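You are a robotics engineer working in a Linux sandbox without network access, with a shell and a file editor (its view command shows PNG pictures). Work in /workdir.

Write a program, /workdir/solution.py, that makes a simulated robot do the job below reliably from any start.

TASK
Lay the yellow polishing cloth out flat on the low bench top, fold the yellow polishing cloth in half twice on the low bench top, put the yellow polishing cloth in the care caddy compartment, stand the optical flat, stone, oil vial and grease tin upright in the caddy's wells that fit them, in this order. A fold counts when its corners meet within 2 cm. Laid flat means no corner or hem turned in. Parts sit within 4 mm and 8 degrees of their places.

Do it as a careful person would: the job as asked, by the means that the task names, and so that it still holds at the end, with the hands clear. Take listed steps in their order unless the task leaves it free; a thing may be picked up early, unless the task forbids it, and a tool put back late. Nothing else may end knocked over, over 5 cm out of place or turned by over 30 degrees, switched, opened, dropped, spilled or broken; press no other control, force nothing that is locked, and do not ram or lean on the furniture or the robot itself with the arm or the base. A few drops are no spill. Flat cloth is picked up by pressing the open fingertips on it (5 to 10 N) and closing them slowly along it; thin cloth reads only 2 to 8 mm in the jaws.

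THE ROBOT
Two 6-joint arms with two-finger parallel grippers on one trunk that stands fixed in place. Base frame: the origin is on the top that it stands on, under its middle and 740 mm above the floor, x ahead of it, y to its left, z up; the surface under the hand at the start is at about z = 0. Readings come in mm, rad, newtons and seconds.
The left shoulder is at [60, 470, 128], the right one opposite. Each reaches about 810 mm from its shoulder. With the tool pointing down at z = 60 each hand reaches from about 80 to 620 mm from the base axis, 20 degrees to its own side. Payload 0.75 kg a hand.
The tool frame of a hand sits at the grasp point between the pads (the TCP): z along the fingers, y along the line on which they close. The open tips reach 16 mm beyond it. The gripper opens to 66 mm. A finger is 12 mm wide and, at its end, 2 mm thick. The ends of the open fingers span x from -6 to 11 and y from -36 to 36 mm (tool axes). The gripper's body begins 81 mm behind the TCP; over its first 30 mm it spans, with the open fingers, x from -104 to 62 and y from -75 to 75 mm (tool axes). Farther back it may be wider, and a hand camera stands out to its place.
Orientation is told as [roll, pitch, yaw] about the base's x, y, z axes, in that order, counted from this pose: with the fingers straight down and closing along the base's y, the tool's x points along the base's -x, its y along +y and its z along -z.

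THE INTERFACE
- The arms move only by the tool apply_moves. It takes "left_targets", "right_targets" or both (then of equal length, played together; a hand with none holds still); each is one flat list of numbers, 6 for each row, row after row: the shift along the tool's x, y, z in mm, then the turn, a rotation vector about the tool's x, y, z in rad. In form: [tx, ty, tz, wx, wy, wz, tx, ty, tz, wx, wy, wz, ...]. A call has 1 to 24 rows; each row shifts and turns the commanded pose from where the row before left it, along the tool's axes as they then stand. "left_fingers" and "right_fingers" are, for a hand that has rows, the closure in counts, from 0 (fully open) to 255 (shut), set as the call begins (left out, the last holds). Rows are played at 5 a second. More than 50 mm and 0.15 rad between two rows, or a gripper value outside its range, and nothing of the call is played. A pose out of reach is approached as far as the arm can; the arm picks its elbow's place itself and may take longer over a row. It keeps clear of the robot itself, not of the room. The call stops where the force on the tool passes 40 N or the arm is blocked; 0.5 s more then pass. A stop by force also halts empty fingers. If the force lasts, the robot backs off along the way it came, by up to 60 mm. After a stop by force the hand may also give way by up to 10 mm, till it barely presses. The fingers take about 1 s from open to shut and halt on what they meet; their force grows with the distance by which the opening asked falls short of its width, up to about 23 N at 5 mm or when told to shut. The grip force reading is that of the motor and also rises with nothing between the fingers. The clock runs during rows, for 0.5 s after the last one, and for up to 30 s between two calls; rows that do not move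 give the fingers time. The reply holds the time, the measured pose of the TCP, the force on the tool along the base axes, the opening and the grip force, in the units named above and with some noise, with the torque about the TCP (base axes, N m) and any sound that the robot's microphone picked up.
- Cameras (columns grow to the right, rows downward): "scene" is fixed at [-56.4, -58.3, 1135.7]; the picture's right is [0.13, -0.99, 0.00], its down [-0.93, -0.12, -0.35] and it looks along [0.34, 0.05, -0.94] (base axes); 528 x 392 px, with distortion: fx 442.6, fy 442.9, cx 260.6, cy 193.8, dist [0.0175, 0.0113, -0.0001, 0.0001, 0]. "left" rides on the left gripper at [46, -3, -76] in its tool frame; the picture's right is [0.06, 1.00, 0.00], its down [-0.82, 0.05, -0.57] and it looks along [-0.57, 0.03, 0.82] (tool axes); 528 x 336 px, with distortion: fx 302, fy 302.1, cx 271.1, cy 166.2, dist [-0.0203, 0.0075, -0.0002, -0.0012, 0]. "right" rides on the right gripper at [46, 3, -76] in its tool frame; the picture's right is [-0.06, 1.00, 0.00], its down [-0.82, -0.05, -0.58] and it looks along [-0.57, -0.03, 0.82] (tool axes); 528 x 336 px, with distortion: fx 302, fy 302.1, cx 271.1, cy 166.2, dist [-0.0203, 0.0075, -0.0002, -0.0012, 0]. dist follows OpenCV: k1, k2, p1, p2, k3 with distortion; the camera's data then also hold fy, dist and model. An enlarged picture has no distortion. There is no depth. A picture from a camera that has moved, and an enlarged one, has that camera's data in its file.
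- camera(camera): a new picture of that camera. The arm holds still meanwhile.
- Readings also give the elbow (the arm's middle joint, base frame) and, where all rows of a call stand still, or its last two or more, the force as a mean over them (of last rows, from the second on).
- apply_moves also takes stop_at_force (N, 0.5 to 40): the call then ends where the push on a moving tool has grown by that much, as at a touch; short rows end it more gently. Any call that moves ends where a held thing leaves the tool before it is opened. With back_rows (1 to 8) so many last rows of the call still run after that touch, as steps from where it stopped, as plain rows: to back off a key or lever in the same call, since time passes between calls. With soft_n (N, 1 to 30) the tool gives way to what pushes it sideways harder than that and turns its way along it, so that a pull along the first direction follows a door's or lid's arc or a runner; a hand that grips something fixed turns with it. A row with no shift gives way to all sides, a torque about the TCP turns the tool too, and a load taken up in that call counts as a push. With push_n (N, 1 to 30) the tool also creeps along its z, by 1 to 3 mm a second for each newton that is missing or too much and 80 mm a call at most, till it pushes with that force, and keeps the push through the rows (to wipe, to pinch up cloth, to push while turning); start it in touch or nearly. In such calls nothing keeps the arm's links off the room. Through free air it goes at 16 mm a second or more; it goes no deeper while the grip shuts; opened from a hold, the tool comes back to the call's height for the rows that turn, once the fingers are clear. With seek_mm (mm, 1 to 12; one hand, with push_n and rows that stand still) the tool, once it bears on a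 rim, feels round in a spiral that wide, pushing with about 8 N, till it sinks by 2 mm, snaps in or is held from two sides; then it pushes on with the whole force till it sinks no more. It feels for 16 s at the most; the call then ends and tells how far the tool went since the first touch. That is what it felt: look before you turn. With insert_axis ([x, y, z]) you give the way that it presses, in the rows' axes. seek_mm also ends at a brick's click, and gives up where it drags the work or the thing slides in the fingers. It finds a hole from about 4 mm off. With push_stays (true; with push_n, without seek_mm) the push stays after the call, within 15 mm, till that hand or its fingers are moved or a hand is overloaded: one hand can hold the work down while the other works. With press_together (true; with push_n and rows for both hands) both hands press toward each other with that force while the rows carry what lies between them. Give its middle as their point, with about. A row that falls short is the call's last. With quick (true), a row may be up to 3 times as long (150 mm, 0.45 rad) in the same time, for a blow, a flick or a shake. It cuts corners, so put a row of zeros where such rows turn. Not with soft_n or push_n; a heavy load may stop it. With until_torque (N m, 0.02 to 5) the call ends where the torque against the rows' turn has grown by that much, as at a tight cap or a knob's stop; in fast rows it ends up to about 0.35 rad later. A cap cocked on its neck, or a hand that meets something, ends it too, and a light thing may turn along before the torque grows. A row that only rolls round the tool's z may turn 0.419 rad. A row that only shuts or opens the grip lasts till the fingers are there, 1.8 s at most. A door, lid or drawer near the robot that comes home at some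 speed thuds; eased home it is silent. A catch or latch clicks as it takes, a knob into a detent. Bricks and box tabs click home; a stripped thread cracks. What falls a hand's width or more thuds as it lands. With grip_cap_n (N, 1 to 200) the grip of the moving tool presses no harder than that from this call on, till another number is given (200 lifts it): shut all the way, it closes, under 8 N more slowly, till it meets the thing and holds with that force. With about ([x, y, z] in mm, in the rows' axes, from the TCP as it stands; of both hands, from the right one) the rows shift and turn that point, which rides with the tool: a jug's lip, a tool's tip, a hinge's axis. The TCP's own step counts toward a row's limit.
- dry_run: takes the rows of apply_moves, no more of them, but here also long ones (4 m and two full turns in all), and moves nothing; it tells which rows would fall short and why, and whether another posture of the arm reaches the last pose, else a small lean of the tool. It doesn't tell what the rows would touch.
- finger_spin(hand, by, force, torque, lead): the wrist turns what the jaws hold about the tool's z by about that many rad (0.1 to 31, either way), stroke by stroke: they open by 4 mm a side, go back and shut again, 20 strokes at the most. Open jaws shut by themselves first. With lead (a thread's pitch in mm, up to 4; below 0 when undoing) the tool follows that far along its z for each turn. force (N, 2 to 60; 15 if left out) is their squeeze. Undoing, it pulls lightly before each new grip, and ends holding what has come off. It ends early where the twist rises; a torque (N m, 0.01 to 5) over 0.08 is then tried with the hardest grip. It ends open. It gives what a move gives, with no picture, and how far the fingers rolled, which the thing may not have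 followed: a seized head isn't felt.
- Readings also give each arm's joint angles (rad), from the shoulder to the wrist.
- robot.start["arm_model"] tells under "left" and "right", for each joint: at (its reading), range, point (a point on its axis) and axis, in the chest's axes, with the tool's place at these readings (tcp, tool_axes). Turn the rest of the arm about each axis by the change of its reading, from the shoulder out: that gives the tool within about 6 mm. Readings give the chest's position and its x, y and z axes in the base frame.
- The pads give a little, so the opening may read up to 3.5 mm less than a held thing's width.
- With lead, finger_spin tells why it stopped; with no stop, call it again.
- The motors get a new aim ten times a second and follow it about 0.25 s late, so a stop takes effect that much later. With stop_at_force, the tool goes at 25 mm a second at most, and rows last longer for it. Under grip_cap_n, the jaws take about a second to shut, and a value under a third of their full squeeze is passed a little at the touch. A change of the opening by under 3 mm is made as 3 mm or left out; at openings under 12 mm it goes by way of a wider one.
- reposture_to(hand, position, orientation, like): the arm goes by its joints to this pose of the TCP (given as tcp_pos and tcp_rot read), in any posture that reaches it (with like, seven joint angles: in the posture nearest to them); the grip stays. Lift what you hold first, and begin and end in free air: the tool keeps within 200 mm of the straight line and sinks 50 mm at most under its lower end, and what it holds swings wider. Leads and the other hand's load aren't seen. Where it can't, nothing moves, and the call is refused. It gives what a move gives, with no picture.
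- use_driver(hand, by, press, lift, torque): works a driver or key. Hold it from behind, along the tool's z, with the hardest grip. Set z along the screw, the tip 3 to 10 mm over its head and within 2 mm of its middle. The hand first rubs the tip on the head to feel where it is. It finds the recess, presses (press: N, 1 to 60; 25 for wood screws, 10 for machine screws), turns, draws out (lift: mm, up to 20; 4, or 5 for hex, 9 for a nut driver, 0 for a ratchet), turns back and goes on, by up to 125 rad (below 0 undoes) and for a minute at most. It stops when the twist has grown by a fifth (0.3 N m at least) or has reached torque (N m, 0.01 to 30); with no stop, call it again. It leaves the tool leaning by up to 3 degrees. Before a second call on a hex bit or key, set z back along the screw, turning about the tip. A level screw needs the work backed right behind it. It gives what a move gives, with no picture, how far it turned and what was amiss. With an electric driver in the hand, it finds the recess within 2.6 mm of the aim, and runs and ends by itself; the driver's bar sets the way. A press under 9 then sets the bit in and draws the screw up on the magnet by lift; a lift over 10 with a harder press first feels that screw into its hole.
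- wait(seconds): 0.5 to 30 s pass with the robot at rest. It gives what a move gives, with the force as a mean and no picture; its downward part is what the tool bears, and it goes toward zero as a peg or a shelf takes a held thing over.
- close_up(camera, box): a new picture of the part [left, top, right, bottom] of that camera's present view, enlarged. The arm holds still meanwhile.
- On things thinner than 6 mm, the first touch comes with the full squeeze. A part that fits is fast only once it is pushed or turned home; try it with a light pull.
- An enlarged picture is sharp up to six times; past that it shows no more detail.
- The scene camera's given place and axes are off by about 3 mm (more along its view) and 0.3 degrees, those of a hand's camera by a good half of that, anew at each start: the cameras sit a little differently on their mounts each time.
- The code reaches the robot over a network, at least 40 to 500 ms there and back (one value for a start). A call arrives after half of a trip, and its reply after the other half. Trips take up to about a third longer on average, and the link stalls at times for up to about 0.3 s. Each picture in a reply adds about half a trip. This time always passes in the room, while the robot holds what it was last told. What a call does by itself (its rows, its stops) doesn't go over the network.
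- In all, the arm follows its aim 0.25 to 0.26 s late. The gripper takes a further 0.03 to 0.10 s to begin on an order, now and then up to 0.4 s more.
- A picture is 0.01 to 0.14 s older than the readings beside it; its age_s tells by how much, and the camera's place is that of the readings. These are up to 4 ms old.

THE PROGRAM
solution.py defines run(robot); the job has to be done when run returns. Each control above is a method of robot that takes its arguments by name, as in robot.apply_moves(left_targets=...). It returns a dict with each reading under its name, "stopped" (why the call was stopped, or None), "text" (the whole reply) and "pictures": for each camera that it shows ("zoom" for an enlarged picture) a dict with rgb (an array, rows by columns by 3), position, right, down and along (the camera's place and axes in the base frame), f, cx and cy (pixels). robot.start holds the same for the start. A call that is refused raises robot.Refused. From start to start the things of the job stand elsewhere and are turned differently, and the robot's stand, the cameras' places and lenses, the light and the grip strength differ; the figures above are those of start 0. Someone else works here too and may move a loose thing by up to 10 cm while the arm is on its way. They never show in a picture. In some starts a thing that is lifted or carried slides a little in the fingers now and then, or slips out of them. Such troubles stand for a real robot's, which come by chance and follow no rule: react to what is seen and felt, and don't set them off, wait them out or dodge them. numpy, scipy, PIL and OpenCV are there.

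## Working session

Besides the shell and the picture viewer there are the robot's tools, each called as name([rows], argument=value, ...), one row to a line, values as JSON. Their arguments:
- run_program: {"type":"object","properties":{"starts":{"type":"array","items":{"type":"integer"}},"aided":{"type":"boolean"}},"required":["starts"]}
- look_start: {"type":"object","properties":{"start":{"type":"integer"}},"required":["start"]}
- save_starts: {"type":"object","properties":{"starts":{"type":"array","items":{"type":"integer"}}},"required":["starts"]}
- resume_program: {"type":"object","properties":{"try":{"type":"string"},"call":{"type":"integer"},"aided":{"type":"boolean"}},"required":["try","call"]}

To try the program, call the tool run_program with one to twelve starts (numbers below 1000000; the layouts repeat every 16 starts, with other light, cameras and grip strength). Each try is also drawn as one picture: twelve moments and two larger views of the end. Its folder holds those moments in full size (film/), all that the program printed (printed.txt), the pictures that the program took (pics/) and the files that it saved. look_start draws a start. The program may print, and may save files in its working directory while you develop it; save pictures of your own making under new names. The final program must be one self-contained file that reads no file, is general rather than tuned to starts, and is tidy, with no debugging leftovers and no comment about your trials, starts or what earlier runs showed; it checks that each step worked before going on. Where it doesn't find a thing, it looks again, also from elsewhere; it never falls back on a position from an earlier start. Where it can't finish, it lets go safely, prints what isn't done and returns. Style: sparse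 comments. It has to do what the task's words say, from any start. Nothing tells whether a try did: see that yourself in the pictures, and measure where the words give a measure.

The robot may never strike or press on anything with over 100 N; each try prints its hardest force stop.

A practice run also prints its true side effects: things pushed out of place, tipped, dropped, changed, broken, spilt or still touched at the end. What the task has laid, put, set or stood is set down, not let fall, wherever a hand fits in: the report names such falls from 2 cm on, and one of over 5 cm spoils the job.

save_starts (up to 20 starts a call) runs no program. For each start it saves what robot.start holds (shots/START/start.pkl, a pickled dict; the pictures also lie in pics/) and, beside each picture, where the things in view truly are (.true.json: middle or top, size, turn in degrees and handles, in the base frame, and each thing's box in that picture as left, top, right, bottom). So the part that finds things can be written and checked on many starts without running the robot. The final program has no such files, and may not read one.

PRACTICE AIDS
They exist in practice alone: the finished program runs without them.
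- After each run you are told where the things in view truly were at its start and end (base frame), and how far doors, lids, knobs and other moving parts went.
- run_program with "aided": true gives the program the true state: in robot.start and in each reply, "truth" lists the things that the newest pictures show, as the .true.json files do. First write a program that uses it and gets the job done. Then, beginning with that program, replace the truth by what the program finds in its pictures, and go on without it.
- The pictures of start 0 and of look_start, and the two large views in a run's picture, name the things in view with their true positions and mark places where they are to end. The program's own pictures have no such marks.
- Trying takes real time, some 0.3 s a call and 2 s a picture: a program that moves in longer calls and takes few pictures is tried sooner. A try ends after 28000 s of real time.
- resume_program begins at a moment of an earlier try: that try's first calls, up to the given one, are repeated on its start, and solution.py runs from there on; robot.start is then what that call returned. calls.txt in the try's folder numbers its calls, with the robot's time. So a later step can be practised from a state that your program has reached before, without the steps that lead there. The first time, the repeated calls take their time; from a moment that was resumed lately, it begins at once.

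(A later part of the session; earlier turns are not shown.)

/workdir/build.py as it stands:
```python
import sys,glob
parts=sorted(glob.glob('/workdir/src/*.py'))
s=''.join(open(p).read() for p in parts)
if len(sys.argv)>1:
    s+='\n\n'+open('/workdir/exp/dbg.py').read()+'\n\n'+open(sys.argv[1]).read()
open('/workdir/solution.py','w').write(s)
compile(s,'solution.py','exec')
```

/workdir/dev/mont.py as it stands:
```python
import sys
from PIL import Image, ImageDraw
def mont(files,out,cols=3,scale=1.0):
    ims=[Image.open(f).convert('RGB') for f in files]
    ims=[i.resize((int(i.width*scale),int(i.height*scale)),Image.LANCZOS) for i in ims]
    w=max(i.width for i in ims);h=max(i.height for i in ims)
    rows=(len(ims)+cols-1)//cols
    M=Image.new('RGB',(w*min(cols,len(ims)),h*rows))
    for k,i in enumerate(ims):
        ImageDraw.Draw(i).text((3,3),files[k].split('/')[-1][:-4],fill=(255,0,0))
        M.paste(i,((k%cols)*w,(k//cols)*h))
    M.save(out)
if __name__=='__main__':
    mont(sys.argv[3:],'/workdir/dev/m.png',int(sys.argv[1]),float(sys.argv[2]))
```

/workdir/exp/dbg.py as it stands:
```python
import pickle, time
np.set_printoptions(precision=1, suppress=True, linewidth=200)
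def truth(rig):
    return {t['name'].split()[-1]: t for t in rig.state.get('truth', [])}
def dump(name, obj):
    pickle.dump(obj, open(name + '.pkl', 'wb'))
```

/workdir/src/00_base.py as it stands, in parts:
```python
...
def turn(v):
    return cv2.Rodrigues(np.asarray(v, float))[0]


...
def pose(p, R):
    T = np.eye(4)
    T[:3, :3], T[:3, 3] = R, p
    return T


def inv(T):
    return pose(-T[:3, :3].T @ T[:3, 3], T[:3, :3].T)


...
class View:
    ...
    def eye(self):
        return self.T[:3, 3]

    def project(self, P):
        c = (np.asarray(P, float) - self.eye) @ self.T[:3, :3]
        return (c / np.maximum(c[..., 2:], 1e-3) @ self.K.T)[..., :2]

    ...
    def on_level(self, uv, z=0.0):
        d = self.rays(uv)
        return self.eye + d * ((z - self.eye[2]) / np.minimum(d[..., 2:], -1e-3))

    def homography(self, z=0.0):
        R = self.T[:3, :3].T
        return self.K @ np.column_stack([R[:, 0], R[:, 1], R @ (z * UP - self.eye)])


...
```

run_program(starts=[0,4,10], aided=true)

```text
start 0: the program ran to its end; ended at 144 s after 88 calls; force stops 0; side effects: none; picture: runs/004_start0/film.png
truly, at the start (base frame, mm): yellow polishing cloth middle [420.0, 336.0, 20.0], its own corners [[476.0, 338.0, 1.0], [420.0, 444.0, 16.0], [404.0, 343.0, 84.0], [357.0, 239.0, 1.0]], 24% lying open; low bench top top [230.0, -200.0, 0.0], turned 90.0 degrees; care caddy compartment top [417.0, -125.0, 5.0], turned 161.0 degrees; wooden care caddy middle [405.0, -158.0, 11.0], turned 161.0 degrees; round optical flat middle [302.0, 496.0, 34.0], turned -50.0 degrees; red deburring stone middle [232.0, 338.0, 35.0], turned 44.0 degrees; small oil vial middle [245.0, 252.0, 54.0], turned 174.0 degrees; small grease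 tin middle [267.0, 402.0, 36.0], turned 88.0 degrees; grey care kit board middle [266.0, 375.0, 9.0], turned 88.0 degrees
truly, at the end (base frame, mm): yellow polishing cloth middle [420.0, 336.0, 20.0], its own corners [[476.0, 338.0, 1.0], [420.0, 444.0, 16.0], [404.0, 343.0, 84.0], [357.0, 239.0, 1.0]], 24% lying open; low bench top top [230.0, -200.0, 0.0], turned 90.0 degrees; care caddy compartment top [417.0, -125.0, 5.0], turned 161.0 degrees; wooden care caddy middle [405.0, -158.0, 11.0], turned 161.0 degrees; round optical flat middle [302.0, 496.0, 34.0], turned -50.0 degrees; red deburring stone middle [232.0, 338.0, 35.0], turned 44.0 degrees; small oil vial middle [245.0, 252.0, 54.0], turned 174.0 degrees; small grease tin middle [267.0, 402.0, 36.0], turned 88.0 degrees; grey care kit board middle [266.0, 375.0, 9.0], turned 88.0 degrees
 198.2] err [ 1.6 -0.4 -4. ] [-0.2  0.2 -0.1] [ 2.5 -3.   2.3] None
left [376.8 179.3  64. ] err [-0.6 -1.4  4.6] [ 0.3 -0.6  0.1] [ 0.2 -0.5  2.6] None
left [435.2 327.4 170.7] err [-0.5  1.7 -0.8] [ 0.   0.3 -0.1] [1.1 0.5 2.2] None
left [254.3   3.8 123.9] err [ 2.   0.2 -2.3] [-0.6  0.4  0.3] [ 0.9 -0.8  1.8] None
left [206.9 368.4 195.1] err [-4.  -0.5 -2.9] [ 0.2 -0.4 -0.4] [ 1.8 -0.7  2.2] None
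left [267.2 122.8  77.9] err [ 3.2 -2.   2.1] [-0.2  0.3 -0.2] [ 0.4 -1.   2.2] None
left [403.1 363.5 165.9] err [-0.1  1.3 -1.3] [ 0.5 -0.2  0.1] [ 0.9 -0.6  3.1] None
left [351.2  -0.9 159.6] err [ 5.   7.9 48.8] [-0.3  0.8 -1.3] [-2.   3.   0.2] None
left [305.3 305.2 179.9] err [  51.2 -298.3   29.8] [21.1  0.6 86.2] [-0.9  1.1 -0.1] None
left [285.1  62.1  96.8] err [ 70.6 -53.6 113.6] [-12.6 -15.7   4.3] [-2.3  1.3 -0.8] None
left [416.9 397.8 185.6] err [ -61.2 -389.4   25.2] [ 7.  14.9 77.8] [ 0.2 -0.2  0. ] None
left [178.5  72.1  81.3] err [176.5 -62.9 129.4] [ -2.4 -13.9 -11. ] [ 1.1 -0.4 -1.7] None
left [470.2 300.4 157.7] err [-115.8 -290.    53.2] [15.7 14.4 29.9] [ 0.   0.7 -1. ] None
right [ 461.3 -185.5  157.5] err [-2.2 -1.2 -3. ] [ 0.8  0.5 -0.6] [ 0.2 -0.1  2.2] None
right [296.4 117.5  80.1] err [ 0.8 -0.3 -3.6] [ 0.3  0.4 -0.2] [0.  0.7 1.7] None
right [ 291.  -190.2  110.4] err [ 0.9 -0.7 -0.4] [-0.2 -0.4  0.1] [-0.2  0.8  1.6] None
right [ 426.8 -156.5   80.9] err [-0.   0.8 -0. ] [-0.2 -0.3  0.3] [1.1 0.5 1.6] None
right [247.   67.  120.6] err [ -3.1  -0.4 -11.4] [-0.2  1.1 -0.4] [1.  5.6 1.4] None
right [ 159.8 -154.3   97.2] err [ 1.4 -1.3  4.4] [-0.2 -1.2  0.4] [0.4 0.2 0.3] None
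right [293.5  35.4 120.5] err [ 0.  -0.4 -1.1] [ 0.1  0.4 -0.2] [-0.7  0.   1.7] None
right [ 439.6 -261.8   67.5] err [ 1.   4.  -0.6] [-0.2  0.   0.1] [-0.5  0.9  1.2] None
right [ 376.3 -381.4   78.7] err [-0.4 -0.1 -0.2] [ 0.1 -0.4 -0.2] [-0.2  0.7  1.6] None
right [ 207.1 -119.3   74.4] err [1.3 0.1 0.2] [ 0.3 -0.1  0.1] [0.5 0.4 1.8] None
right [ 214.7 -294.5  113.7] err [ 0.9 -1.2 -0.1] [ 0.1 -0.3  0.2] [0.8 1.2 1.5] None
right [ 371.8 -256.8   86.4] err [-1.4  0.6 -0.3] [ 0.2  0.4 -0.1] [ 0.8 -0.6  2.5] None
right [ 374.4 -381.3  102.9] err [1.5 0.2 0.3] [-0.1  0.5  0.2] [0.1 0.3 2.3] None
right [ 180.3 -281.   101.5] err [ 1.3 -0.9 -3.5] [ 0.3 -0.6 -0. ] [-0.4  0.3  1.5] None
right [ 455.7 -366.    69.3] err [-1.1  1.5 -1. ] [-0.   0.8  0.7] [0.5 0.4 1.6] None
right [ 293.1 -213.4  147.4] err [-4.2 -0.8 -1.9] [ 0.6  0.6 -0.3] [1.1 0.7 1.6] None

start 4: the program ran to its end; ended at 160 s after 87 calls; force stops 0; side effects: none; picture: runs/004_start4/film.png
truly, at the start (base frame, mm): yellow polishing cloth middle [447.0, 386.0, 19.0], its own corners [[493.0, 380.0, 1.0], [451.0, 470.0, 1.0], [510.0, 340.0, 1.0], [386.0, 249.0, 1.0]], 22% lying open; low bench top top [180.0, -150.0, 0.0], turned 90.0 degrees; care caddy compartment top [344.0, -243.0, 5.0], turned -13.0 degrees; wooden care caddy middle [352.0, -209.0, 11.0], turned -13.0 degrees; round optical flat middle [231.0, 529.0, 22.0], turned -2.0 degrees; red deburring stone middle [124.0, 329.0, 17.0], turned 177.0 degrees; small oil vial middle [206.0, 187.0, 14.0], turned 173.0 degrees; small grease tin middle [226.0, 366.0, 36.0], turned 158.0 degrees; grey care kit board middle [194.0, 357.0, 9.0], turned 81.0 degrees
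truly, at the end (base frame, mm): yellow polishing cloth middle [447.0, 386.0, 19.0], its own corners [[493.0, 380.0, 1.0], [451.0, 470.0, 1.0], [510.0, 340.0, 1.0], [386.0, 249.0, 1.0]], 22% lying open; low bench top top [180.0, -150.0, 0.0], turned 90.0 degrees; care caddy compartment top [311.0, -326.0, 5.0], turned -13.0 degrees; wooden care caddy middle [319.0, -292.0, 11.0], turned -13.0 degrees; round optical flat middle [231.0, 529.0, 22.0], turned -2.0 degrees; red deburring stone middle [124.0, 329.0, 17.0], turned 177.0 degrees; small oil vial middle [206.0, 187.0, 14.0], turned 173.0 degrees; small grease tin middle [226.0, 366.0, 36.0], turned 158.0 degrees
-0.1] [-0.4  0.   1.7] None
left [277.5 240.2 198.2] err [ 0.4  0.  -3.9] [ 0.1  0.6 -0.1] [ 2.5 -3.4  1.5] None
left [376.8 179.3  64. ] err [4.3 0.1 5.5] [ 0.1 -0.9 -0.1] [ 1.4 -0.9  1.6] None
left [435.2 327.4 170.7] err [-1.5 -0.7  1.4] [ 0.   0.4 -0.2] [-0.3  0.2  2.3] None
left [254.3   3.8 123.9] err [-1.8  1.9 -3. ] [-0.7  0.2  0.2] [-0.6 -0.6  2.5] None
left [206.9 368.4 195.1] err [ 0.8  2.2 -3.7] [ 0.7 -0.   0.1] [ 2.6 -1.2  2.3] None
left [267.2 122.8  77.9] err [ 2.2 -0.7  3.2] [-0.4 -0.2  0. ] [ 0.4 -0.8  1.7] None
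left [403.1 363.5 165.9] err [ 0.3 -0.8 -1. ] [ 0.5 -0.1 -0.3] [0.2 0.1 2.7] None
left [351.2  -0.9 159.6] err [ 2.   8.3 53.3] [-0.3  0.7 -1. ] [-1.2  3.4 -0.6] None
left [305.3 305.2 179.9] err [  47.9 -297.6   35.7] [21.2  0.4 86.4] [-0.8  2.4 -0.8] None
left [285.1  62.1  96.8] err [ 0.8 -0.2 -3.3] [ 0.   0.2 -0.1] [ 2.  -3.8  0.9] None
left [416.9 397.8 185.6] err [ 1.2  1.  -1.2] [ 0.9  0.4 -0.2] [2.8 0.  0.8] None
left [178.5  72.1  81.3] err [-1.1 -1.5 -0.4] [-0.9  0.3  0. ] [-0.8 -1.2  1.2] None
left [470.2 300.4 157.7] err [ 0.5  4.3 -1.5] [ 0.2  0.4 -0.5] [0.  0.  2.4] None
right [ 461.3 -185.5  157.5] err [-0.3 -4.2 -1.2] [ 1.1  0.2 -0.5] [0.1 0.1 2. ] None
right [296.4 117.5  80.1] err [-0.1  1.  -3.6] [ 0.   0.3 -0.3] [-0.3  0.6  1.9] None
right [ 291.  -190.2  110.4] err [-1.  -2.   0.2] [-0.4 -0.3  0.1] [1.1 0.6 1.5] None
right [ 426.8 -156.5   80.9] err [-0.1  1.8 -0.6] [-0.4 -0.2  0.1] [0.1 0.  1.8] None
right [247.   67.  120.6] err [ 1.  -2.4 -9.1] [-0.4  0.9 -0.3] [1.8 5.2 0.6] None
right [ 159.8 -154.3   97.2] err [-0.2  3.2  5.1] [ 0.3 -1.2  0.3] [0.3 0.2 2.1] None
right [293.5  35.4 120.5] err [ 0.4 -1.6 -1.9] [-0.1  0.6  0.1] [0.1 0.4 2.4] None
right [ 439.6 -261.8   67.5] err [-0.6  0.6  1.1] [-0.1 -0.2  0.1] [0.7 0.9 1.5] None
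right [ 376.3 -381.4   78.7] err [-3.3  1.1 -2.7] [-0.1 -0.5  0.1] [-0.6  0.   2.1] None
right [ 207.1 -119.3   74.4] err [ 3.9 -0.4 -0. ] [ 0.7 -0.3 -0.3] [0.3 1.1 2.1] None
right [ 214.7 -294.5  113.7] err [ 0.7 -2.2 -2.2] [ 0.1 -0.3 -0.1] [-0.6  1.3  2.6] None
right [ 371.8 -256.8   86.4] err [-0.8  1.4 -0.8] [-0.2  0.3 -0.1] [0.3 0.2 2.1] None
right [ 374.4 -381.3  102.9] err [-2.4 -0.9 -0.7] [0.1 0.2 0.7] [0.1 0.2 2.9] None
right [ 180.3 -281.   101.5] err [ 0.2  0.2 -0.4] [ 0.3 -0.3 -0.5] [-1.2  0.4  2.1] None
right [ 455.7 -366.    69.3] err [-2.4 -3.9 -2.6] [0.3 0.2 0.6] [0.5 0.7 2.6] None
right [ 293.1 -213.4  147.4] err [-0.4  0.6  1.9] [ 0.5  0.2 -0.2] [0.3 0.2 2.6] None

start 10: the program ran to its end; ended at 154 s after 87 calls; force stops 0; side effects: none; picture: runs/004_start10/film.png
truly, at the start (base frame, mm): yellow polishing cloth middle [547.0, 367.0, 21.0], its own corners [[584.0, 370.0, 1.0], [526.0, 456.0, 1.0], [608.0, 385.0, 8.0], [496.0, 216.0, 1.0]], 21% lying open; low bench top top [230.0, -200.0, 0.0], turned 90.0 degrees; care caddy compartment top [353.0, -81.0, 5.0], turned -148.0 degrees; wooden care caddy middle [372.0, -111.0, 11.0], turned -148.0 degrees; round optical flat middle [296.0, 234.0, 34.0], turned 40.0 degrees; red deburring stone middle [199.0, 304.0, 9.0], turned -63.0 degrees; small oil vial middle [297.0, 400.0, 54.0], turned 77.0 degrees; small grease tin middle [234.0, 376.0, 36.0], turned 35.0 degrees; grey care kit board middle [272.0, 359.0, 9.0], turned 91.0 degrees
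truly, at the end (base frame, mm): yellow polishing cloth middle [547.0, 367.0, 21.0], its own corners [[584.0, 370.0, 1.0], [526.0, 456.0, 1.0], [608.0, 385.0, 8.0], [496.0, 216.0, 1.0]], 21% lying open; low bench top top [230.0, -200.0, 0.0], turned 90.0 degrees; care caddy compartment top [353.0, -81.0, 5.0], turned -148.0 degrees; wooden care caddy middle [372.0, -111.0, 11.0], turned -148.0 degrees; round optical flat middle [296.0, 234.0, 34.0], turned 40.0 degrees; red deburring stone middle [199.0, 304.0, 9.0], turned -63.0 degrees; small oil vial middle [297.0, 400.0, 54.0], turned 77.0 degrees; small grease tin middle [234.0, 376.0, 36.0], turned 35.0 degrees
.2 -0.2  2.5] None
left [277.5 240.2 198.2] err [-2.5 -1.8 -6.2] [-0.2  0.3 -0.3] [ 1.8 -4.4  1.9] None
left [376.8 179.3  64. ] err [ 3.9 -0.9  4.7] [-0.2 -0.6 -0.2] [ 1.4 -0.3  1.9] None
left [435.2 327.4 170.7] err [ 0.1  1.1 -0.5] [0.5 0.8 0.2] [ 0.8 -1.4  2.4] None
left [254.3   3.8 123.9] err [ 0.4 -0.1 -2.6] [-1.   0.3  0.3] [ 0.6 -0.8  2.2] None
left [206.9 368.4 195.1] err [ 0.8  1.8 -2.4] [ 0.4 -0.2 -0.3] [ 2.1 -2.   3. ] None
left [267.2 122.8  77.9] err [ 0.8 -0.1  0.2] [-0.3  0.1 -0.2] [ 0.7 -0.7  1.5] None
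left [403.1 363.5 165.9] err [ 0.1  1.8 -1.7] [ 0.5 -0.2 -0.2] [1.1 0.1 2.9] None
left [351.2  -0.9 159.6] err [ 4.7  9.  51.7] [-0.3  0.8 -1.5] [-1.8  3.3 -0.4] None
left [305.3 305.2 179.9] err [  50.2 -296.5   35.3] [21.2  0.4 86. ] [-1.2  2.4  0.1] None
left [285.1  62.1  96.8] err [ 0.7 -0.3 -2.3] [ 0.2  0.4 -0.4] [ 3.9 -5.5  1.4] None
left [416.9 397.8 185.6] err [-0.6  2.  -0.7] [1.2 0.3 0.2] [2.6 0.2 1.9] None
left [178.5  72.1  81.3] err [ 3.9 -1.7 -1.2] [-0.9  0.3 -0.3] [-0.4 -1.   2.5] None
left [470.2 300.4 157.7] err [-0.5  1.  -0.3] [ 0.2  0.1 -0.4] [ 0.5 -0.2  1.6] None
right [ 461.3 -185.5  157.5] err [-0.3 -1.9 -4.9] [ 0.9  0.5 -0.6] [ 0.1 -0.3  1.6] None
right [296.4 117.5  80.1] err [ 2.7  0.6 -2.4] [ 0.2  0.6 -0.1] [-0.1  1.3  2.2] None
right [ 291.  -190.2  110.4] err [ 0.8 -1.8 -2. ] [-0.3 -0.3  0. ] [0.3 0.4 1.9] None
right [ 426.8 -156.5   80.9] err [-0.7  1.1  2.5] [-0.4 -0.2  0.2] [0.4 0.  1.8] None
right [247.   67.  120.6] err [ -2.7  -0.6 -11.6] [ 0.   1.1 -0.4] [1.  5.3 0.8] None
right [ 159.8 -154.3   97.2] err [1.7 1.  7.6] [-0.  -1.1  0. ] [0.3 0.5 1.6] None
right [293.5  35.4 120.5] err [ 1.7 -2.  -3.7] [0.4 0.8 0.4] [-0.3  0.3  1.7] None
right [ 439.6 -261.8   67.5] err [2.4 3.3 1.1] [-0.3 -0.5 -0.1] [ 0.3 -0.2  1.8] None
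right [ 376.3 -381.4   78.7] err [-0.6 -0.5 -1.6] [-0.1 -0.2  0.1] [ 1.4 -0.6  2.7] None
right [ 207.1 -119.3   74.4] err [-0.5 -1.1 -3.3] [ 0.3 -0.2 -0.5] [0.2 0.3 3.3] None
right [ 214.7 -294.5  113.7] err [-1.1 -0.8  3.5] [ 0.1 -0.2  0.2] [0.3 0.4 1.8] None
right [ 371.8 -256.8   86.4] err [-0.   1.3 -1.6] [-0.   0.1 -0.1] [1.  0.2 3. ] None
right [ 374.4 -381.3  102.9] err [-0.2 -0.  -0.8] [0.2 0.5 0.1] [-0.4  0.3  2.1] None
right [ 180.3 -281.   101.5] err [ 0.2 -1.3  1.5] [ 0.3 -0.5 -0.3] [ 0.4 -0.6  2.2] None
right [ 455.7 -366.    69.3] err [-1.1  0.5 -3. ] [0.3 0.3 0.8] [ 0.2 -0.4  2.1] None
right [ 293.1 -213.4  147.4] err [-0.8 -1.6 -1.7] [ 0.3  0.2 -0.7] [-0.1  0.4  1.9] None
```

```bash
cd /workdir/runs; ls; cat 004*/printed.txt
```

```text
002_start1
003_start0
004_start0
004_start10
004_start4
left [339.4 187.6  74.4] err [ 1.1  4.2 -2.2] [-0.7  0.1 -0.2] [ 1.2 -0.6  2.5] None
left [411.  334.5 159.8] err [-0.9 -1.5  0.7] [-0.1 -0.3  0.4] [0.  0.  2.8] None
left [299.2   0.9  86.2] err [ 0.8  1.1 -2.9] [-0.7  0.3  0.2] [ 0.3 -0.9  1.7] None
left [277.5 240.2 198.2] err [ 1.6 -0.4 -4. ] [-0.2  0.2 -0.1] [ 2.5 -3.   2.3] None
left [376.8 179.3  64. ] err [-0.6 -1.4  4.6] [ 0.3 -0.6  0.1] [ 0.2 -0.5  2.6] None
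left [435.2 327.4 170.7] err [-0.5  1.7 -0.8] [ 0.   0.3 -0.1] [1.1 0.5 2.2] None
left [254.3   3.8 123.9] err [ 2.   0.2 -2.3] [-0.6  0.4  0.3] [ 0.9 -0.8  1.8] None
left [206.9 368.4 195.1] err [-4.  -0.5 -2.9] [ 0.2 -0.4 -0.4] [ 1.8 -0.7  2.2] None
left [267.2 122.8  77.9] err [ 3.2 -2.   2.1] [-0.2  0.3 -0.2] [ 0.4 -1.   2.2] None
left [403.1 363.5 165.9] err [-0.1  1.3 -1.3] [ 0.5 -0.2  0.1] [ 0.9 -0.6  3.1] None
left [351.2  -0.9 159.6] err [ 5.   7.9 48.8] [-0.3  0.8 -1.3] [-2.   3.   0.2] None
left [305.3 305.2 179.9] err [  51.2 -298.3   29.8] [21.1  0.6 86.2] [-0.9  1.1 -0.1] None
left [285.1  62.1  96.8] err [ 70.6 -53.6 113.6] [-12.6 -15.7   4.3] [-2.3  1.3 -0.8] None
left [416.9 397.8 185.6] err [ -61.2 -389.4   25.2] [ 7.  14.9 77.8] [ 0.2 -0.2  0. ] None
left [178.5  72.1  81.3] err [176.5 -62.9 129.4] [ -2.4 -13.9 -11. ] [ 1.1 -0.4 -1.7] None
left [470.2 300.4 157.7] err [-115.8 -290.    53.2] [15.7 14.4 29.9] [ 0.   0.7 -1. ] None
right [ 461.3 -185.5  157.5] err [-2.2 -1.2 -3. ] [ 0.8  0.5 -0.6] [ 0.2 -0.1  2.2] None
right [296.4 117.5  80.1] err [ 0.8 -0.3 -3.6] [ 0.3  0.4 -0.2] [0.  0.7 1.7] None
right [ 291.  -190.2  110.4] err [ 0.9 -0.7 -0.4] [-0.2 -0.4  0.1] [-0.2  0.8  1.6] None
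right [ 426.8 -156.5   80.9] err [-0.   0.8 -0. ] [-0.2 -0.3  0.3] [1.1 0.5 1.6] None
right [247.   67.  120.6] err [ -3.1  -0.4 -11.4] [-0.2  1.1 -0.4] [1.  5.6 1.4] None
right [ 159.8 -154.3   97.2] err [ 1.4 -1.3  4.4] [-0.2 -1.2  0.4] [0.4 0.2 0.3] None
right [293.5  35.4 120.5] err [ 0.  -0.4 -1.1] [ 0.1  0.4 -0.2] [-0.7  0.   1.7] None
right [ 439.6 -261.8   67.5] err [ 1.   4.  -0.6] [-0.2  0.   0.1] [-0.5  0.9  1.2] None
right [ 376.3 -381.4   78.7] err [-0.4 -0.1 -0.2] [ 0.1 -0.4 -0.2] [-0.2  0.7  1.6] None
right [ 207.1 -119.3   74.4] err [1.3 0.1 0.2] [ 0.3 -0.1  0.1] [0.5 0.4 1.8] None
right [ 214.7 -294.5  113.7] err [ 0.9 -1.2 -0.1] [ 0.1 -0.3  0.2] [0.8 1.2 1.5] None
right [ 371.8 -256.8   86.4] err [-1.4  0.6 -0.3] [ 0.2  0.4 -0.1] [ 0.8 -0.6  2.5] None
right [ 374.4 -381.3  102.9] err [1.5 0.2 0.3] [-0.1  0.5  0.2] [0.1 0.3 2.3] None
right [ 180.3 -281.   101.5] err [ 1.3 -0.9 -3.5] [ 0.3 -0.6 -0. ] [-0.4  0.3  1.5] None
right [ 455.7 -366.    69.3] err [-1.1  1.5 -1. ] [-0.   0.8  0.7] [0.5 0.4 1.6] None
right [ 293.1 -213.4  147.4] err [-4.2 -0.8 -1.9] [ 0.6  0.6 -0.3] [1.1 0.7 1.6] None
left [339.4 187.6  74.4] err [ 1.4  1.5 -0.5] [-1.1 -0.4  0.1] [ 0.8 -0.7  2.3] None
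left [411.  334.5 159.8] err [ 1.  -1.2 -0.2] [ 0.1 -0.2  0.8] [ 0.5 -0.2  2.4] None
left [299.2   0.9  86.2] err [ 1.2  1.1 -1.4] [-0.4  0.1 -0.1] [ 1.2 -0.2  2.5] None
left [277.5 240.2 198.2] err [-2.5 -1.8 -6.2] [-0.2  0.3 -0.3] [ 1.8 -4.4  1.9] None
left [376.8 179.3  64. ] err [ 3.9 -0.9  4.7] [-0.2 -0.6 -0.2] [ 1.4 -0.3  1.9] None
left [435.2 327.4 170.7] err [ 0.1  1.1 -0.5] [0.5 0.8 0.2] [ 0.8 -1.4  2.4] None
left [254.3   3.8 123.9] err [ 0.4 -0.1 -2.6] [-1.   0.3  0.3] [ 0.6 -0.8  2.2] None
left [206.9 368.4 195.1] err [ 0.8  1.8 -2.4] [ 0.4 -0.2 -0.3] [ 2.1 -2.   3. ] None
left [267.2 122.8  77.9] err [ 0.8 -0.1  0.2] [-0.3  0.1 -0.2] [ 0.7 -0.7  1.5] None
left [403.1 363.5 165.9] err [ 0.1  1.8 -1.7] [ 0.5 -0.2 -0.2] [1.1 0.1 2.9] None
left [351.2  -0.9 159.6] err [ 4.7  9.  51.7] [-0.3  0.8 -1.5] [-1.8  3.3 -0.4] None
left [305.3 305.2 179.9] err [  50.2 -296.5   35.3] [21.2  0.4 86. ] [-1.2  2.4  0.1] None
left [285.1  62.1  96.8] err [ 0.7 -0.3 -2.3] [ 0.2  0.4 -0.4] [ 3.9 -5.5  1.4] None
left [416.9 397.8 185.6] err [-0.6  2.  -0.7] [1.2 0.3 0.2] [2.6 0.2 1.9] None
left [178.5  72.1  81.3] err [ 3.9 -1.7 -1.2] [-0.9  0.3 -0.3] [-0.4 -1.   2.5] None
left [470.2 300.4 157.7] err [-0.5  1.  -0.3] [ 0.2  0.1 -0.4] [ 0.5 -0.2  1.6] None
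right [ 461.3 -185.5  157.5] err [-0.3 -1.9 -4.9] [ 0.9  0.5 -0.6] [ 0.1 -0.3  1.6] None
right [296.4 117.5  80.1] err [ 2.7  0.6 -2.4] [ 0.2  0.6 -0.1] [-0.1  1.3  2.2] None
right [ 291.  -190.2  110.4] err [ 0.8 -1.8 -2. ] [-0.3 -0.3  0. ] [0.3 0.4 1.9] None
right [ 426.8 -156.5   80.9] err [-0.7  1.1  2.5] [-0.4 -0.2  0.2] [0.4 0.  1.8] None
right [247.   67.  120.6] err [ -2.7  -0.6 -11.6] [ 0.   1.1 -0.4] [1.  5.3 0.8] None
right [ 159.8 -154.3   97.2] err [1.7 1.  7.6] [-0.  -1.1  0. ] [0.3 0.5 1.6] None
right [293.5  35.4 120.5] err [ 1.7 -2.  -3.7] [0.4 0.8 0.4] [-0.3  0.3  1.7] None
right [ 439.6 -261.8   67.5] err [2.4 3.3 1.1] [-0.3 -0.5 -0.1] [ 0.3 -0.2  1.8] None
right [ 376.3 -381.4   78.7] err [-0.6 -0.5 -1.6] [-0.1 -0.2  0.1] [ 1.4 -0.6  2.7] None
right [ 207.1 -119.3   74.4] err [-0.5 -1.1 -3.3] [ 0.3 -0.2 -0.5] [0.2 0.3 3.3] None
right [ 214.7 -294.5  113.7] err [-1.1 -0.8  3.5] [ 0.1 -0.2  0.2] [0.3 0.4 1.8] None
right [ 371.8 -256.8   86.4] err [-0.   1.3 -1.6] [-0.   0.1 -0.1] [1.  0.2 3. ] None
right [ 374.4 -381.3  102.9] err [-0.2 -0.  -0.8] [0.2 0.5 0.1] [-0.4  0.3  2.1] None
right [ 180.3 -281.   101.5] err [ 0.2 -1.3  1.5] [ 0.3 -0.5 -0.3] [ 0.4 -0.6  2.2] None
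right [ 455.7 -366.    69.3] err [-1.1  0.5 -3. ] [0.3 0.3 0.8] [ 0.2 -0.4  2.1] None
right [ 293.1 -213.4  147.4] err [-0.8 -1.6 -1.7] [ 0.3  0.2 -0.7] [-0.1  0.4  1.9] None
left [339.4 187.6  74.4] err [ 2.5  0.5 -1.4] [-0.9 -0.1  0.5] [0.4 0.1 1.8] None
left [411.  334.5 159.8] err [-1.5  0.8 -0.6] [0.3 0.1 0.4] [ 0.  -0.2  2. ] None
left [299.2   0.9  86.2] err [ 2.3 -1.  -2.1] [-0.5 -0.2 -0.1] [-0.4  0.   1.7] None
left [277.5 240.2 198.2] err [ 0.4  0.  -3.9] [ 0.1  0.6 -0.1] [ 2.5 -3.4  1.5] None
left [376.8 179.3  64. ] err [4.3 0.1 5.5] [ 0.1 -0.9 -0.1] [ 1.4 -0.9  1.6] None
left [435.2 327.4 170.7] err [-1.5 -0.7  1.4] [ 0.   0.4 -0.2] [-0.3  0.2  2.3] None
left [254.3   3.8 123.9] err [-1.8  1.9 -3. ] [-0.7  0.2  0.2] [-0.6 -0.6  2.5] None
left [206.9 368.4 195.1] err [ 0.8  2.2 -3.7] [ 0.7 -0.   0.1] [ 2.6 -1.2  2.3] None
left [267.2 122.8  77.9] err [ 2.2 -0.7  3.2] [-0.4 -0.2  0. ] [ 0.4 -0.8  1.7] None
left [403.1 363.5 165.9] err [ 0.3 -0.8 -1. ] [ 0.5 -0.1 -0.3] [0.2 0.1 2.7] None
left [351.2  -0.9 159.6] err [ 2.   8.3 53.3] [-0.3  0.7 -1. ] [-1.2  3.4 -0.6] None
left [305.3 305.2 179.9] err [  47.9 -297.6   35.7] [21.2  0.4 86.4] [-0.8  2.4 -0.8] None
left [285.1  62.1  96.8] err [ 0.8 -0.2 -3.3] [ 0.   0.2 -0.1] [ 2.  -3.8  0.9] None
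left [416.9 397.8 185.6] err [ 1.2  1.  -1.2] [ 0.9  0.4 -0.2] [2.8 0.  0.8] None
left [178.5  72.1  81.3] err [-1.1 -1.5 -0.4] [-0.9  0.3  0. ] [-0.8 -1.2  1.2] None
left [470.2 300.4 157.7] err [ 0.5  4.3 -1.5] [ 0.2  0.4 -0.5] [0.  0.  2.4] None
right [ 461.3 -185.5  157.5] err [-0.3 -4.2 -1.2] [ 1.1  0.2 -0.5] [0.1 0.1 2. ] None
right [296.4 117.5  80.1] err [-0.1  1.  -3.6] [ 0.   0.3 -0.3] [-0.3  0.6  1.9] None
right [ 291.  -190.2  110.4] err [-1.  -2.   0.2] [-0.4 -0.3  0.1] [1.1 0.6 1.5] None
right [ 426.8 -156.5   80.9] err [-0.1  1.8 -0.6] [-0.4 -0.2  0.1] [0.1 0.  1.8] None
right [247.   67.  120.6] err [ 1.  -2.4 -9.1] [-0.4  0.9 -0.3] [1.8 5.2 0.6] None
right [ 159.8 -154.3   97.2] err [-0.2  3.2  5.1] [ 0.3 -1.2  0.3] [0.3 0.2 2.1] None
right [293.5  35.4 120.5] err [ 0.4 -1.6 -1.9] [-0.1  0.6  0.1] [0.1 0.4 2.4] None
right [ 439.6 -261.8   67.5] err [-0.6  0.6  1.1] [-0.1 -0.2  0.1] [0.7 0.9 1.5] None
right [ 376.3 -381.4   78.7] err [-3.3  1.1 -2.7] [-0.1 -0.5  0.1] [-0.6  0.   2.1] None
right [ 207.1 -119.3   74.4] err [ 3.9 -0.4 -0. ] [ 0.7 -0.3 -0.3] [0.3 1.1 2.1] None
right [ 214.7 -294.5  113.7] err [ 0.7 -2.2 -2.2] [ 0.1 -0.3 -0.1] [-0.6  1.3  2.6] None
right [ 371.8 -256.8   86.4] err [-0.8  1.4 -0.8] [-0.2  0.3 -0.1] [0.3 0.2 2.1] None
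right [ 374.4 -381.3  102.9] err [-2.4 -0.9 -0.7] [0.1 0.2 0.7] [0.1 0.2 2.9] None
right [ 180.3 -281.   101.5] err [ 0.2  0.2 -0.4] [ 0.3 -0.3 -0.5] [-1.2  0.4  2.1] None
right [ 455.7 -366.    69.3] err [-2.4 -3.9 -2.6] [0.3 0.2 0.6] [0.5 0.7 2.6] None
right [ 293.1 -213.4  147.4] err [-0.4  0.6  1.9] [ 0.5  0.2 -0.2] [0.3 0.2 2.6] None
```

```bash
cd /workdir
cat > dev/t_cal.py <<'E'
import pickle,sys
exec(open('/workdir/src/00_base.py').read())
np.set_printoptions(precision=1, suppress=True, linewidth=200)
d=pickle.load(open(sys.argv[1]+'/cal.pkl','rb'))
S=1.0; x0,y0=60,-520; W,H=1080,560
A=np.array([[0,S,x0],[S,0,y0],[0,0,1]])  # (col,row)->(x,y)
def ortho(v):
    Hm=v.homography()@A
    im=cv2.warpPerspective(v.rgb,Hm,(W,H),flags=cv2.INTER_LINEAR|cv2.WARP_INVERSE_MAP)
    m=cv2.warpPerspective(np.ones((v.h,v.w),np.uint8),Hm,(W,H),flags=cv2.INTER_NEAREST|cv2.WARP_INVERSE_MAP)
    return im,cv2.erode(m,np.ones((5,5)))>0
M=np.zeros((H,W,3),np.uint8)
for t in d['tiles']:
    im,m=ortho(View(t)); M[m]=im[m]
ims=[M]
im,m=ortho(View(d['shots'][0][1])); ims.append(im)
cv2.imwrite('/workdir/dev/m.png',np.vstack(ims)[...,::-1])
E
python3 dev/t_cal.py runs/004_start10
```

```text
(no output)
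```

View /workdir/dev/m.png

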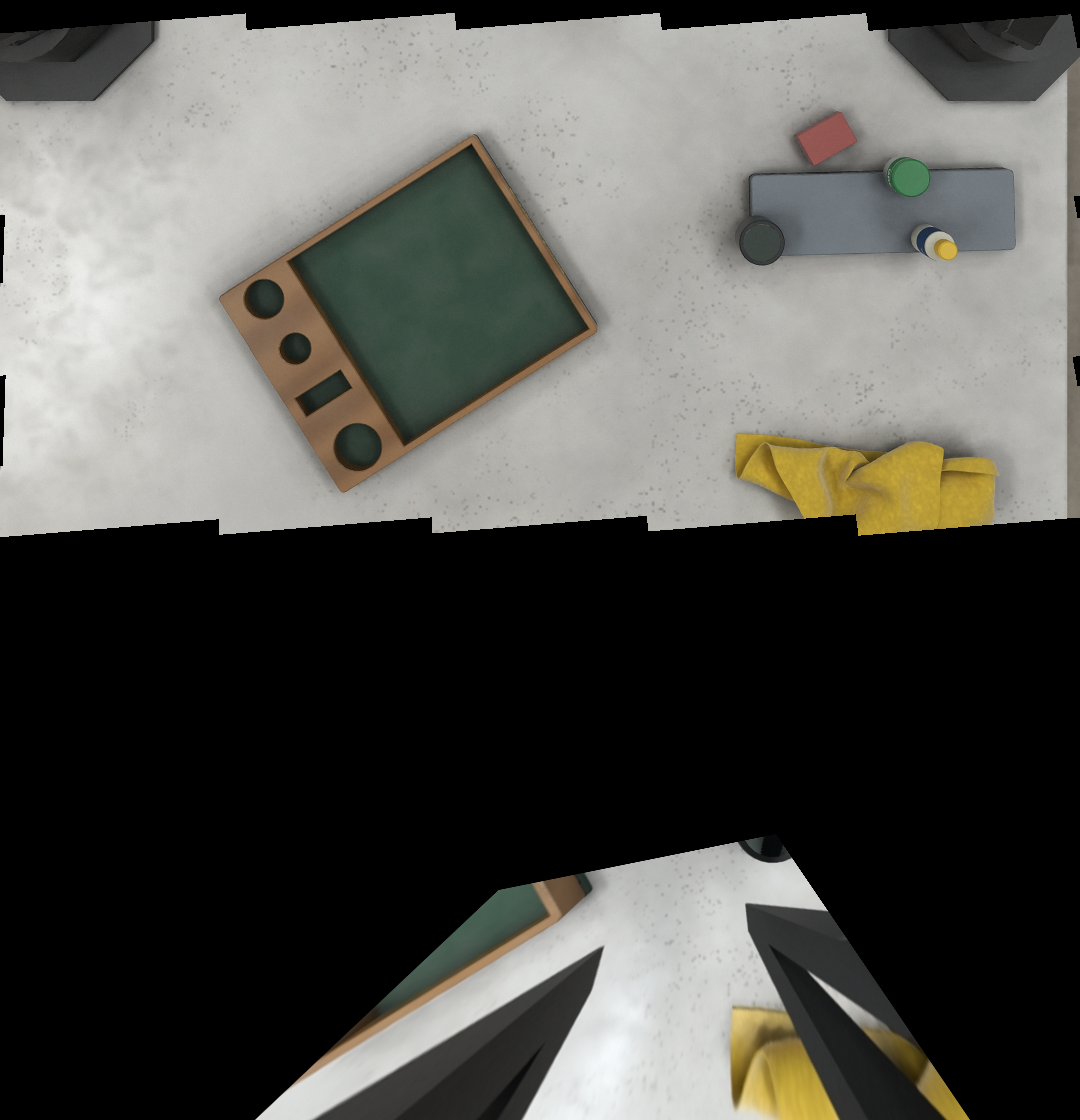

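```bash
cd /workdir; cat > dev/t_cal2.py <<'E'
import pickle,sys,time
exec(open('/workdir/src/00_base.py').read())
np.set_printoptions(precision=1, suppress=True, linewidth=200)
d=pickle.load(open(sys.argv[1]+'/cal.pkl','rb'))
S=1.0; x0,y0=20,-560; W,H=1140,620
A=np.array([[0,S,x0],[S,0,y0],[0,0,1]])  # (col,row)->(x,y)
def grain(v,blur=0):
    Hm=v.homography()@A
    rgb=cv2.GaussianBlur(v.rgb,(0,0),blur) if blur else v.rgb
    im=cv2.warpPerspective(rgb,Hm,(W,H),flags=cv2.INTER_LINEAR|cv2.WARP_INVERSE_MAP).astype(np.float32)
    g=im.mean(2)+1
    sat=(im.max(2)-im.min(2))/g
    m=(g>0.55*np.percentile(g[g>5],85))&(sat<.3)
    P=np.stack(np.meshgrid(np.arange(W)*S+y0,np.arange(H)*S+x0),-1)
    dist=np.sqrt((P[...,0]-v.eye[1])**2+(P[...,1]-v.eye[0])**2+v.eye[2]**2)
    front=(P[...,1]-v.eye[0])*v.T[0,2]+(P[...,0]-v.eye[1])*v.T[1,2]-v.eye[2]*v.T[2,2]>10
    m&=front&(dist*dist/v.eye[2]/v.K[0,0]<2.2)
    m=cv2.erode(m.astype(np.uint8),np.ones((13,13)))>0
    l=np.log(g)
    hp=cv2.GaussianBlur(l,(0,0),.9)-cv2.GaussianBlur(l,(0,0),2.5)
    return np.clip(hp,-.06,.06)*m,m
M=np.zeros((H,W),np.float32);MM=np.zeros((H,W),bool)
for t in d['tiles']:
    g,m=grain(View(t)); M[m]=g[m]; MM|=m
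def matches(v,R,P=36,stepp=12,thr=.45):
    g,m=grain(v,.8)
    cov=cv2.blur((m&MM).astype(np.float32),(P,P))
    out=[]
    for r in range(P//2+R,H-P//2-R,stepp):
        for c in range(P//2+R,W-P//2-R,stepp):
            if cov[r,c]<.6: continue
            t=g[r-P//2:r+P//2,c-P//2:c+P//2]
            s=cv2.matchTemplate(M[r-P//2-R:r+P//2+R,c-P//2-R:c+P//2+R],t,cv2.TM_CCOEFF_NORMED)
            _,mx,_,(j,i)=cv2.minMaxLoc(s)
            if mx<thr or not(0<i<2*R and 0<j<2*R): continue
            di=.5*(s[i-1,j]-s[i+1,j])/(s[i-1,j]-2*mx+s[i+1,j]-1e-9); dj=.5*(s[i,j-1]-s[i,j+1])/(s[i,j-1]-2*mx+s[i,j+1]-1e-9)
            out.append([r*S+x0,c*S+y0,(r+i-R+di)*S+x0,(c+j-R+dj)*S+y0,mx])
    return np.array(out).reshape(-1,5)
res=[]
for h,pic,T,q in d['shots']:
    v=View(pic); C0=v.T.copy(); mount=inv(T)@C0
    x=np.zeros(6);ok=True;t0=time.time()
    for it,R in enumerate((30,8,3)):
        m=matches(v,R)
        if len(m)<6: ok=False;break
        if it==0:
            Af,inl=cv2.estimateAffine2D(m[:,:2].copy(),m[:,2:4].copy(),ransacReprojThreshold=2.)
            m=m[inl.ravel()>0]
        uv=v.project(np.c_[m[:,:2],np.zeros(len(m))])
        def f(x):
            v.T=pose(T[:3,3]+x[:3],turn(x[3:])@T[:3,:3])@mount
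            return np.r_[((v.on_level(uv)[:,:2]-m[:,2:4])/.4).ravel(),x[:3]/15,x[3:]/.1]
        o=optimize.least_squares(f,x,loss='soft_l1',x_scale=[1,1,1,.01,.01,.01]);x=o.x;r=f(x)[:-6]*.4
    if ok:
        sd=np.sqrt(np.diag(np.linalg.inv(o.jac.T@o.jac)))
        print(h[0],T[:3,3],'n',len(m),'rms %.2f'%np.median(abs(r)),'dp',x[:3],'dw',np.degrees(x[3:]),'sd',sd[:3].max().round(1),np.degrees(sd[3:]).max().round(1))
        res.append((h,T,q,x,sd,len(m)))
    else: print(h[0],T[:3,3],'fail')
pickle.dump(res,open(sys.argv[1]+'/res.pkl','wb'))
E
python3 dev/t_cal2.py runs/004_start10; python3 dev/t_cal2.py runs/004_start0 >/dev/null; python3 dev/t_cal2.py runs/004_start4 | head -22
```

```text
l [340.8 189.1  73.9] n 131 rms 0.08 dp [-2.2  2.8 -1. ] dw [-0.3  1.   0.7] sd 0.2 0.1
l [412.  333.3 159.6] n 155 rms 0.05 dp [-5.  -1.2 -1.6] dw [-1.5  0.8 -0.4] sd 0.3 0.1
l [300.4   2.   84.8] n 40 rms 0.11 dp [-3.3  0.1 -0.5] dw [-0.9  1.7 -0.5] sd 0.8 0.2
l [275.  238.4 192. ] n 182 rms 0.09 dp [-4.5  0.2 -1.5] dw [-0.8  1.5 -0.5] sd 0.3 0.1
l [380.7 178.4  68.7] n 205 rms 0.07 dp [-3.4 -1.6  1.7] dw [-1.9  1.3 -0.3] sd 0.1 0.0
l [435.3 328.5 170.2] n 106 rms 0.08 dp [-3.9 -1.8 -1.7] dw [-1.9  1.  -0.6] sd 0.4 0.1
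l [254.7   3.7 121.3] n 42 rms 0.04 dp [-3.2  0.2  3. ] dw [-1.   1.3 -0.5] sd 0.7 0.2
l [207.7 370.2 192.7] n 64 rms 0.08 dp [-5.9 -4.7  0.1] dw [-1.5  0.3 -1. ] sd 0.7 0.1
l [268.  122.7  78.1] n 76 rms 0.09 dp [-4.9 -0.3  0.5] dw [-1.1  1.4  0. ] sd 0.2 0.1
l [403.2 365.3 164.2] n 76 rms 0.05 dp [-5.2 -1.8 -1.7] dw [-1.2  0.7 -0.2] sd 0.7 0.2
l [355.9   8.1 211.3] n 98 rms 0.06 dp [-3.8  0.6  1.1] dw [-1.1  1.6 -2.2] sd 0.3 0.1
l [355.5   8.7 215.2] n 98 rms 0.05 dp [-3.6  0.8  0.9] dw [-1.1  1.6 -2.2] sd 0.3 0.1
l [285.8  61.8  94.5] n 87 rms 0.08 dp [-5.2  0.1  1.6] dw [-1.7  2.2 -0.7] sd 0.3 0.2
l [416.3 399.8 184.9] n 135 rms 0.07 dp [-2.9 -3.5  0.2] dw [-2.  -0.1 -0.7] sd 0.4 0.1
l [182.4  70.4  80.1] n 134 rms 0.05 dp [-5.4  0.5  0.4] dw [-0.7  2.5 -0.4] sd 0.2 0.1
l [469.7 301.4 157.4] n 132 rms 0.06 dp [-3.9 -0.4  0.1] dw [-1.6  0.5 -0.5] sd 0.3 0.1
r [ 461.  -187.4  152.6] n 83 rms 0.06 dp [-3.   3.6 -2.1] dw [ 0.7 -0.1 -0.8] sd 0.5 0.1
r [299.1 118.1  77.7] n 117 rms 0.04 dp [-1.8  2.6 -1. ] dw [ 0.6  0.6 -0.7] sd 0.2 0.1
r [ 291.8 -192.   108.4] n 31 rms 0.14 dp [ 0.7  1.1 -2.6] dw [ 1.5  1.7 -1. ] sd 4.1 2.2
r [ 426.1 -155.4   83.4] n 34 rms 0.11 dp [-2.2  2.2 -1.6] dw [ 0.7  0.2 -0.6] sd 0.9 0.2
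r [244.3  66.4 109. ] n 181 rms 0.08 dp [-2.3  2.3 -2.4] dw [ 0.8  0.5 -0.7] sd 0.1 0.0
r [ 161.5 -153.3  104.8] n 155 rms 0.06 dp [-2.5  3.2 -2.8] dw [ 0.7  0.4 -0.8] sd 0.2 0.1
r [295.2  33.4 116.8] n 117 rms 0.09 dp [-2.1  2.4 -2.7] dw [ 1.   0.6 -0.5] sd 0.2 0.1
r [ 442.  -258.5   68.6] n 24 rms 0.26 dp [-5.9  0.9  4. ] dw [-0.   0.7 -1. ] sd 2.1 0.5
r [ 375.7 -381.9   77.1] n 43 rms 0.09 dp [-2.7  3.5 -3.9] dw [ 0.6 -0.9 -1. ] sd 0.3 0.2
r [ 206.6 -120.4   71.1] n 30 rms 0.05 dp [-1.7  3.2 -1.4] dw [ 0.6  0.3 -0.9] sd 1.0 0.3
r [ 213.6 -295.3  117.2] n 77 rms 0.09 dp [-1.8  3.7 -2.5] dw [ 0.6  0.  -0.9] sd 0.4 0.1
r [ 371.8 -255.5   84.8] fail
r [ 374.2 -381.3  102.1] n 61 rms 0.08 dp [-1.1  3.2 -2. ] dw [ 0.7 -0.2 -0.9] sd 0.3 0.1
r [ 180.5 -282.3  103. ] n 52 rms 0.04 dp [-1.9  3.5 -2.6] dw [ 1.1  0.2 -0.8] sd 0.3 0.1
r [ 454.6 -365.5   66.3] n 24 rms 0.06 dp [-1.8  4.  -2.4] dw [ 0.4  0.3 -0.4] sd 0.8 0.4
r [ 292.3 -215.   145.7] n 14 rms 0.04 dp [-3.4  2.7  1.5] dw [ 0.4 -0.8 -0.9] sd 4.8 0.8
l [341.9 188.1  73. ] n 116 rms 0.06 dp [-2.3 -2.1 -2.1] dw [ 1.  -0.5 -1.6] sd 0.1 0.0
l [409.5 335.3 159.2] n 177 rms 0.08 dp [-3.7 -1.2 -4.1] dw [ 1.  -0.4 -1.5] sd 0.2 0.1
l [301.5  -0.1  84.1] n 156 rms 0.10 dp [-1.8 -0.9 -2.9] dw [ 0.3 -0.4 -1.6] sd 0.2 0.1
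l [277.9 240.2 194.3] n 131 rms 0.07 dp [-1.5 -1.6 -2.8] dw [ 0.8 -0.7 -1.5] sd 0.3 0.1
l [381.1 179.4  69.5] n 181 rms 0.05 dp [-3.  -0.7 -4.2] dw [ 0.2 -0.4 -1.7] sd 0.1 0.0
l [433.7 326.7 172.1] n 126 rms 0.05 dp [-2.6 -0.9 -3.9] dw [ 0.8 -0.3 -1.6] sd 0.3 0.1
l [252.5   5.7 120.9] n 108 rms 0.08 dp [-3.  -1.5 -3.9] dw [ 0.2 -0.9 -1.6] sd 0.2 0.1
l [207.7 370.6 191.4] n 124 rms 0.09 dp [-3.4 -2.2 -4.7] dw [ 1.2 -1.  -1.3] sd 0.5 0.1
l [269.4 122.1  81.1] n 193 rms 0.06 dp [-3.1 -1.  -4. ] dw [ 0.3 -0.6 -1.6] sd 0.1 0.0
l [403.4 362.7 164.9] n 103 rms 0.11 dp [-3.4 -1.8 -3.7] dw [ 1.2 -0.4 -1.4] sd 0.4 0.1
l [353.2   7.4 212.9] n 135 rms 0.07 dp [-3.3 -0.9 -4.2] dw [ 0.4 -0.4 -1.4] sd 0.5 0.1
l [353.2   7.6 215.6] n 133 rms 0.08 dp [-2.8 -0.4 -4.4] dw [ 0.3 -0.3 -1.4] sd 0.5 0.1
l [285.9  61.9  93.5] n 205 rms 0.06 dp [-3.8 -0.2 -3.9] dw [ 0.  -0.1 -1.5] sd 0.1 0.1
l [418.1 398.8 184.4] n 125 rms 0.08 dp [-3.3 -1.3 -4.3] dw [ 0.8 -0.5 -1.5] sd 0.3 0.1
l [177.4  70.6  80.9] n 170 rms 0.04 dp [-3.   0.1 -3.7] dw [ 0.2 -0.1 -1.7] sd 0.1 0.1
l [470.7 304.7 156.2] n 151 rms 0.06 dp [-3.6 -1.2 -4.1] dw [ 0.9 -0.6 -1.5] sd 0.3 0.1
r [ 461.  -189.7  156.3] n 88 rms 0.07 dp [-3.7 -8.5 -7. ] dw [-1.   2.7  1.2] sd 0.4 0.1
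r [296.3 118.5  76.5] n 159 rms 0.05 dp [  2.3 -13.5  -8.5] dw [-2.4  1.1  1.2] sd 0.1 0.0
r [ 290.  -192.2  110.6] n 35 rms 0.04 dp [-3.5 -7.9  2.1] dw [0.2 3.1 1.8] sd 1.7 0.5
r [ 426.7 -154.7   80.3] n 85 rms 0.08 dp [  0.3 -11.2  -6.2] dw [-1.6  1.8  0.5] sd 0.4 0.1
r [248.   64.6 111.5] n 222 rms 0.09 dp [  2.  -13.7  -6.6] dw [-2.3  1.6  1.6] sd 0.1 0.0
r [ 159.6 -151.1  102.3] n 219 rms 0.06 dp [  0.9 -15.   -3.8] dw [-2.3  1.8  1.2] sd 0.2 0.0
```

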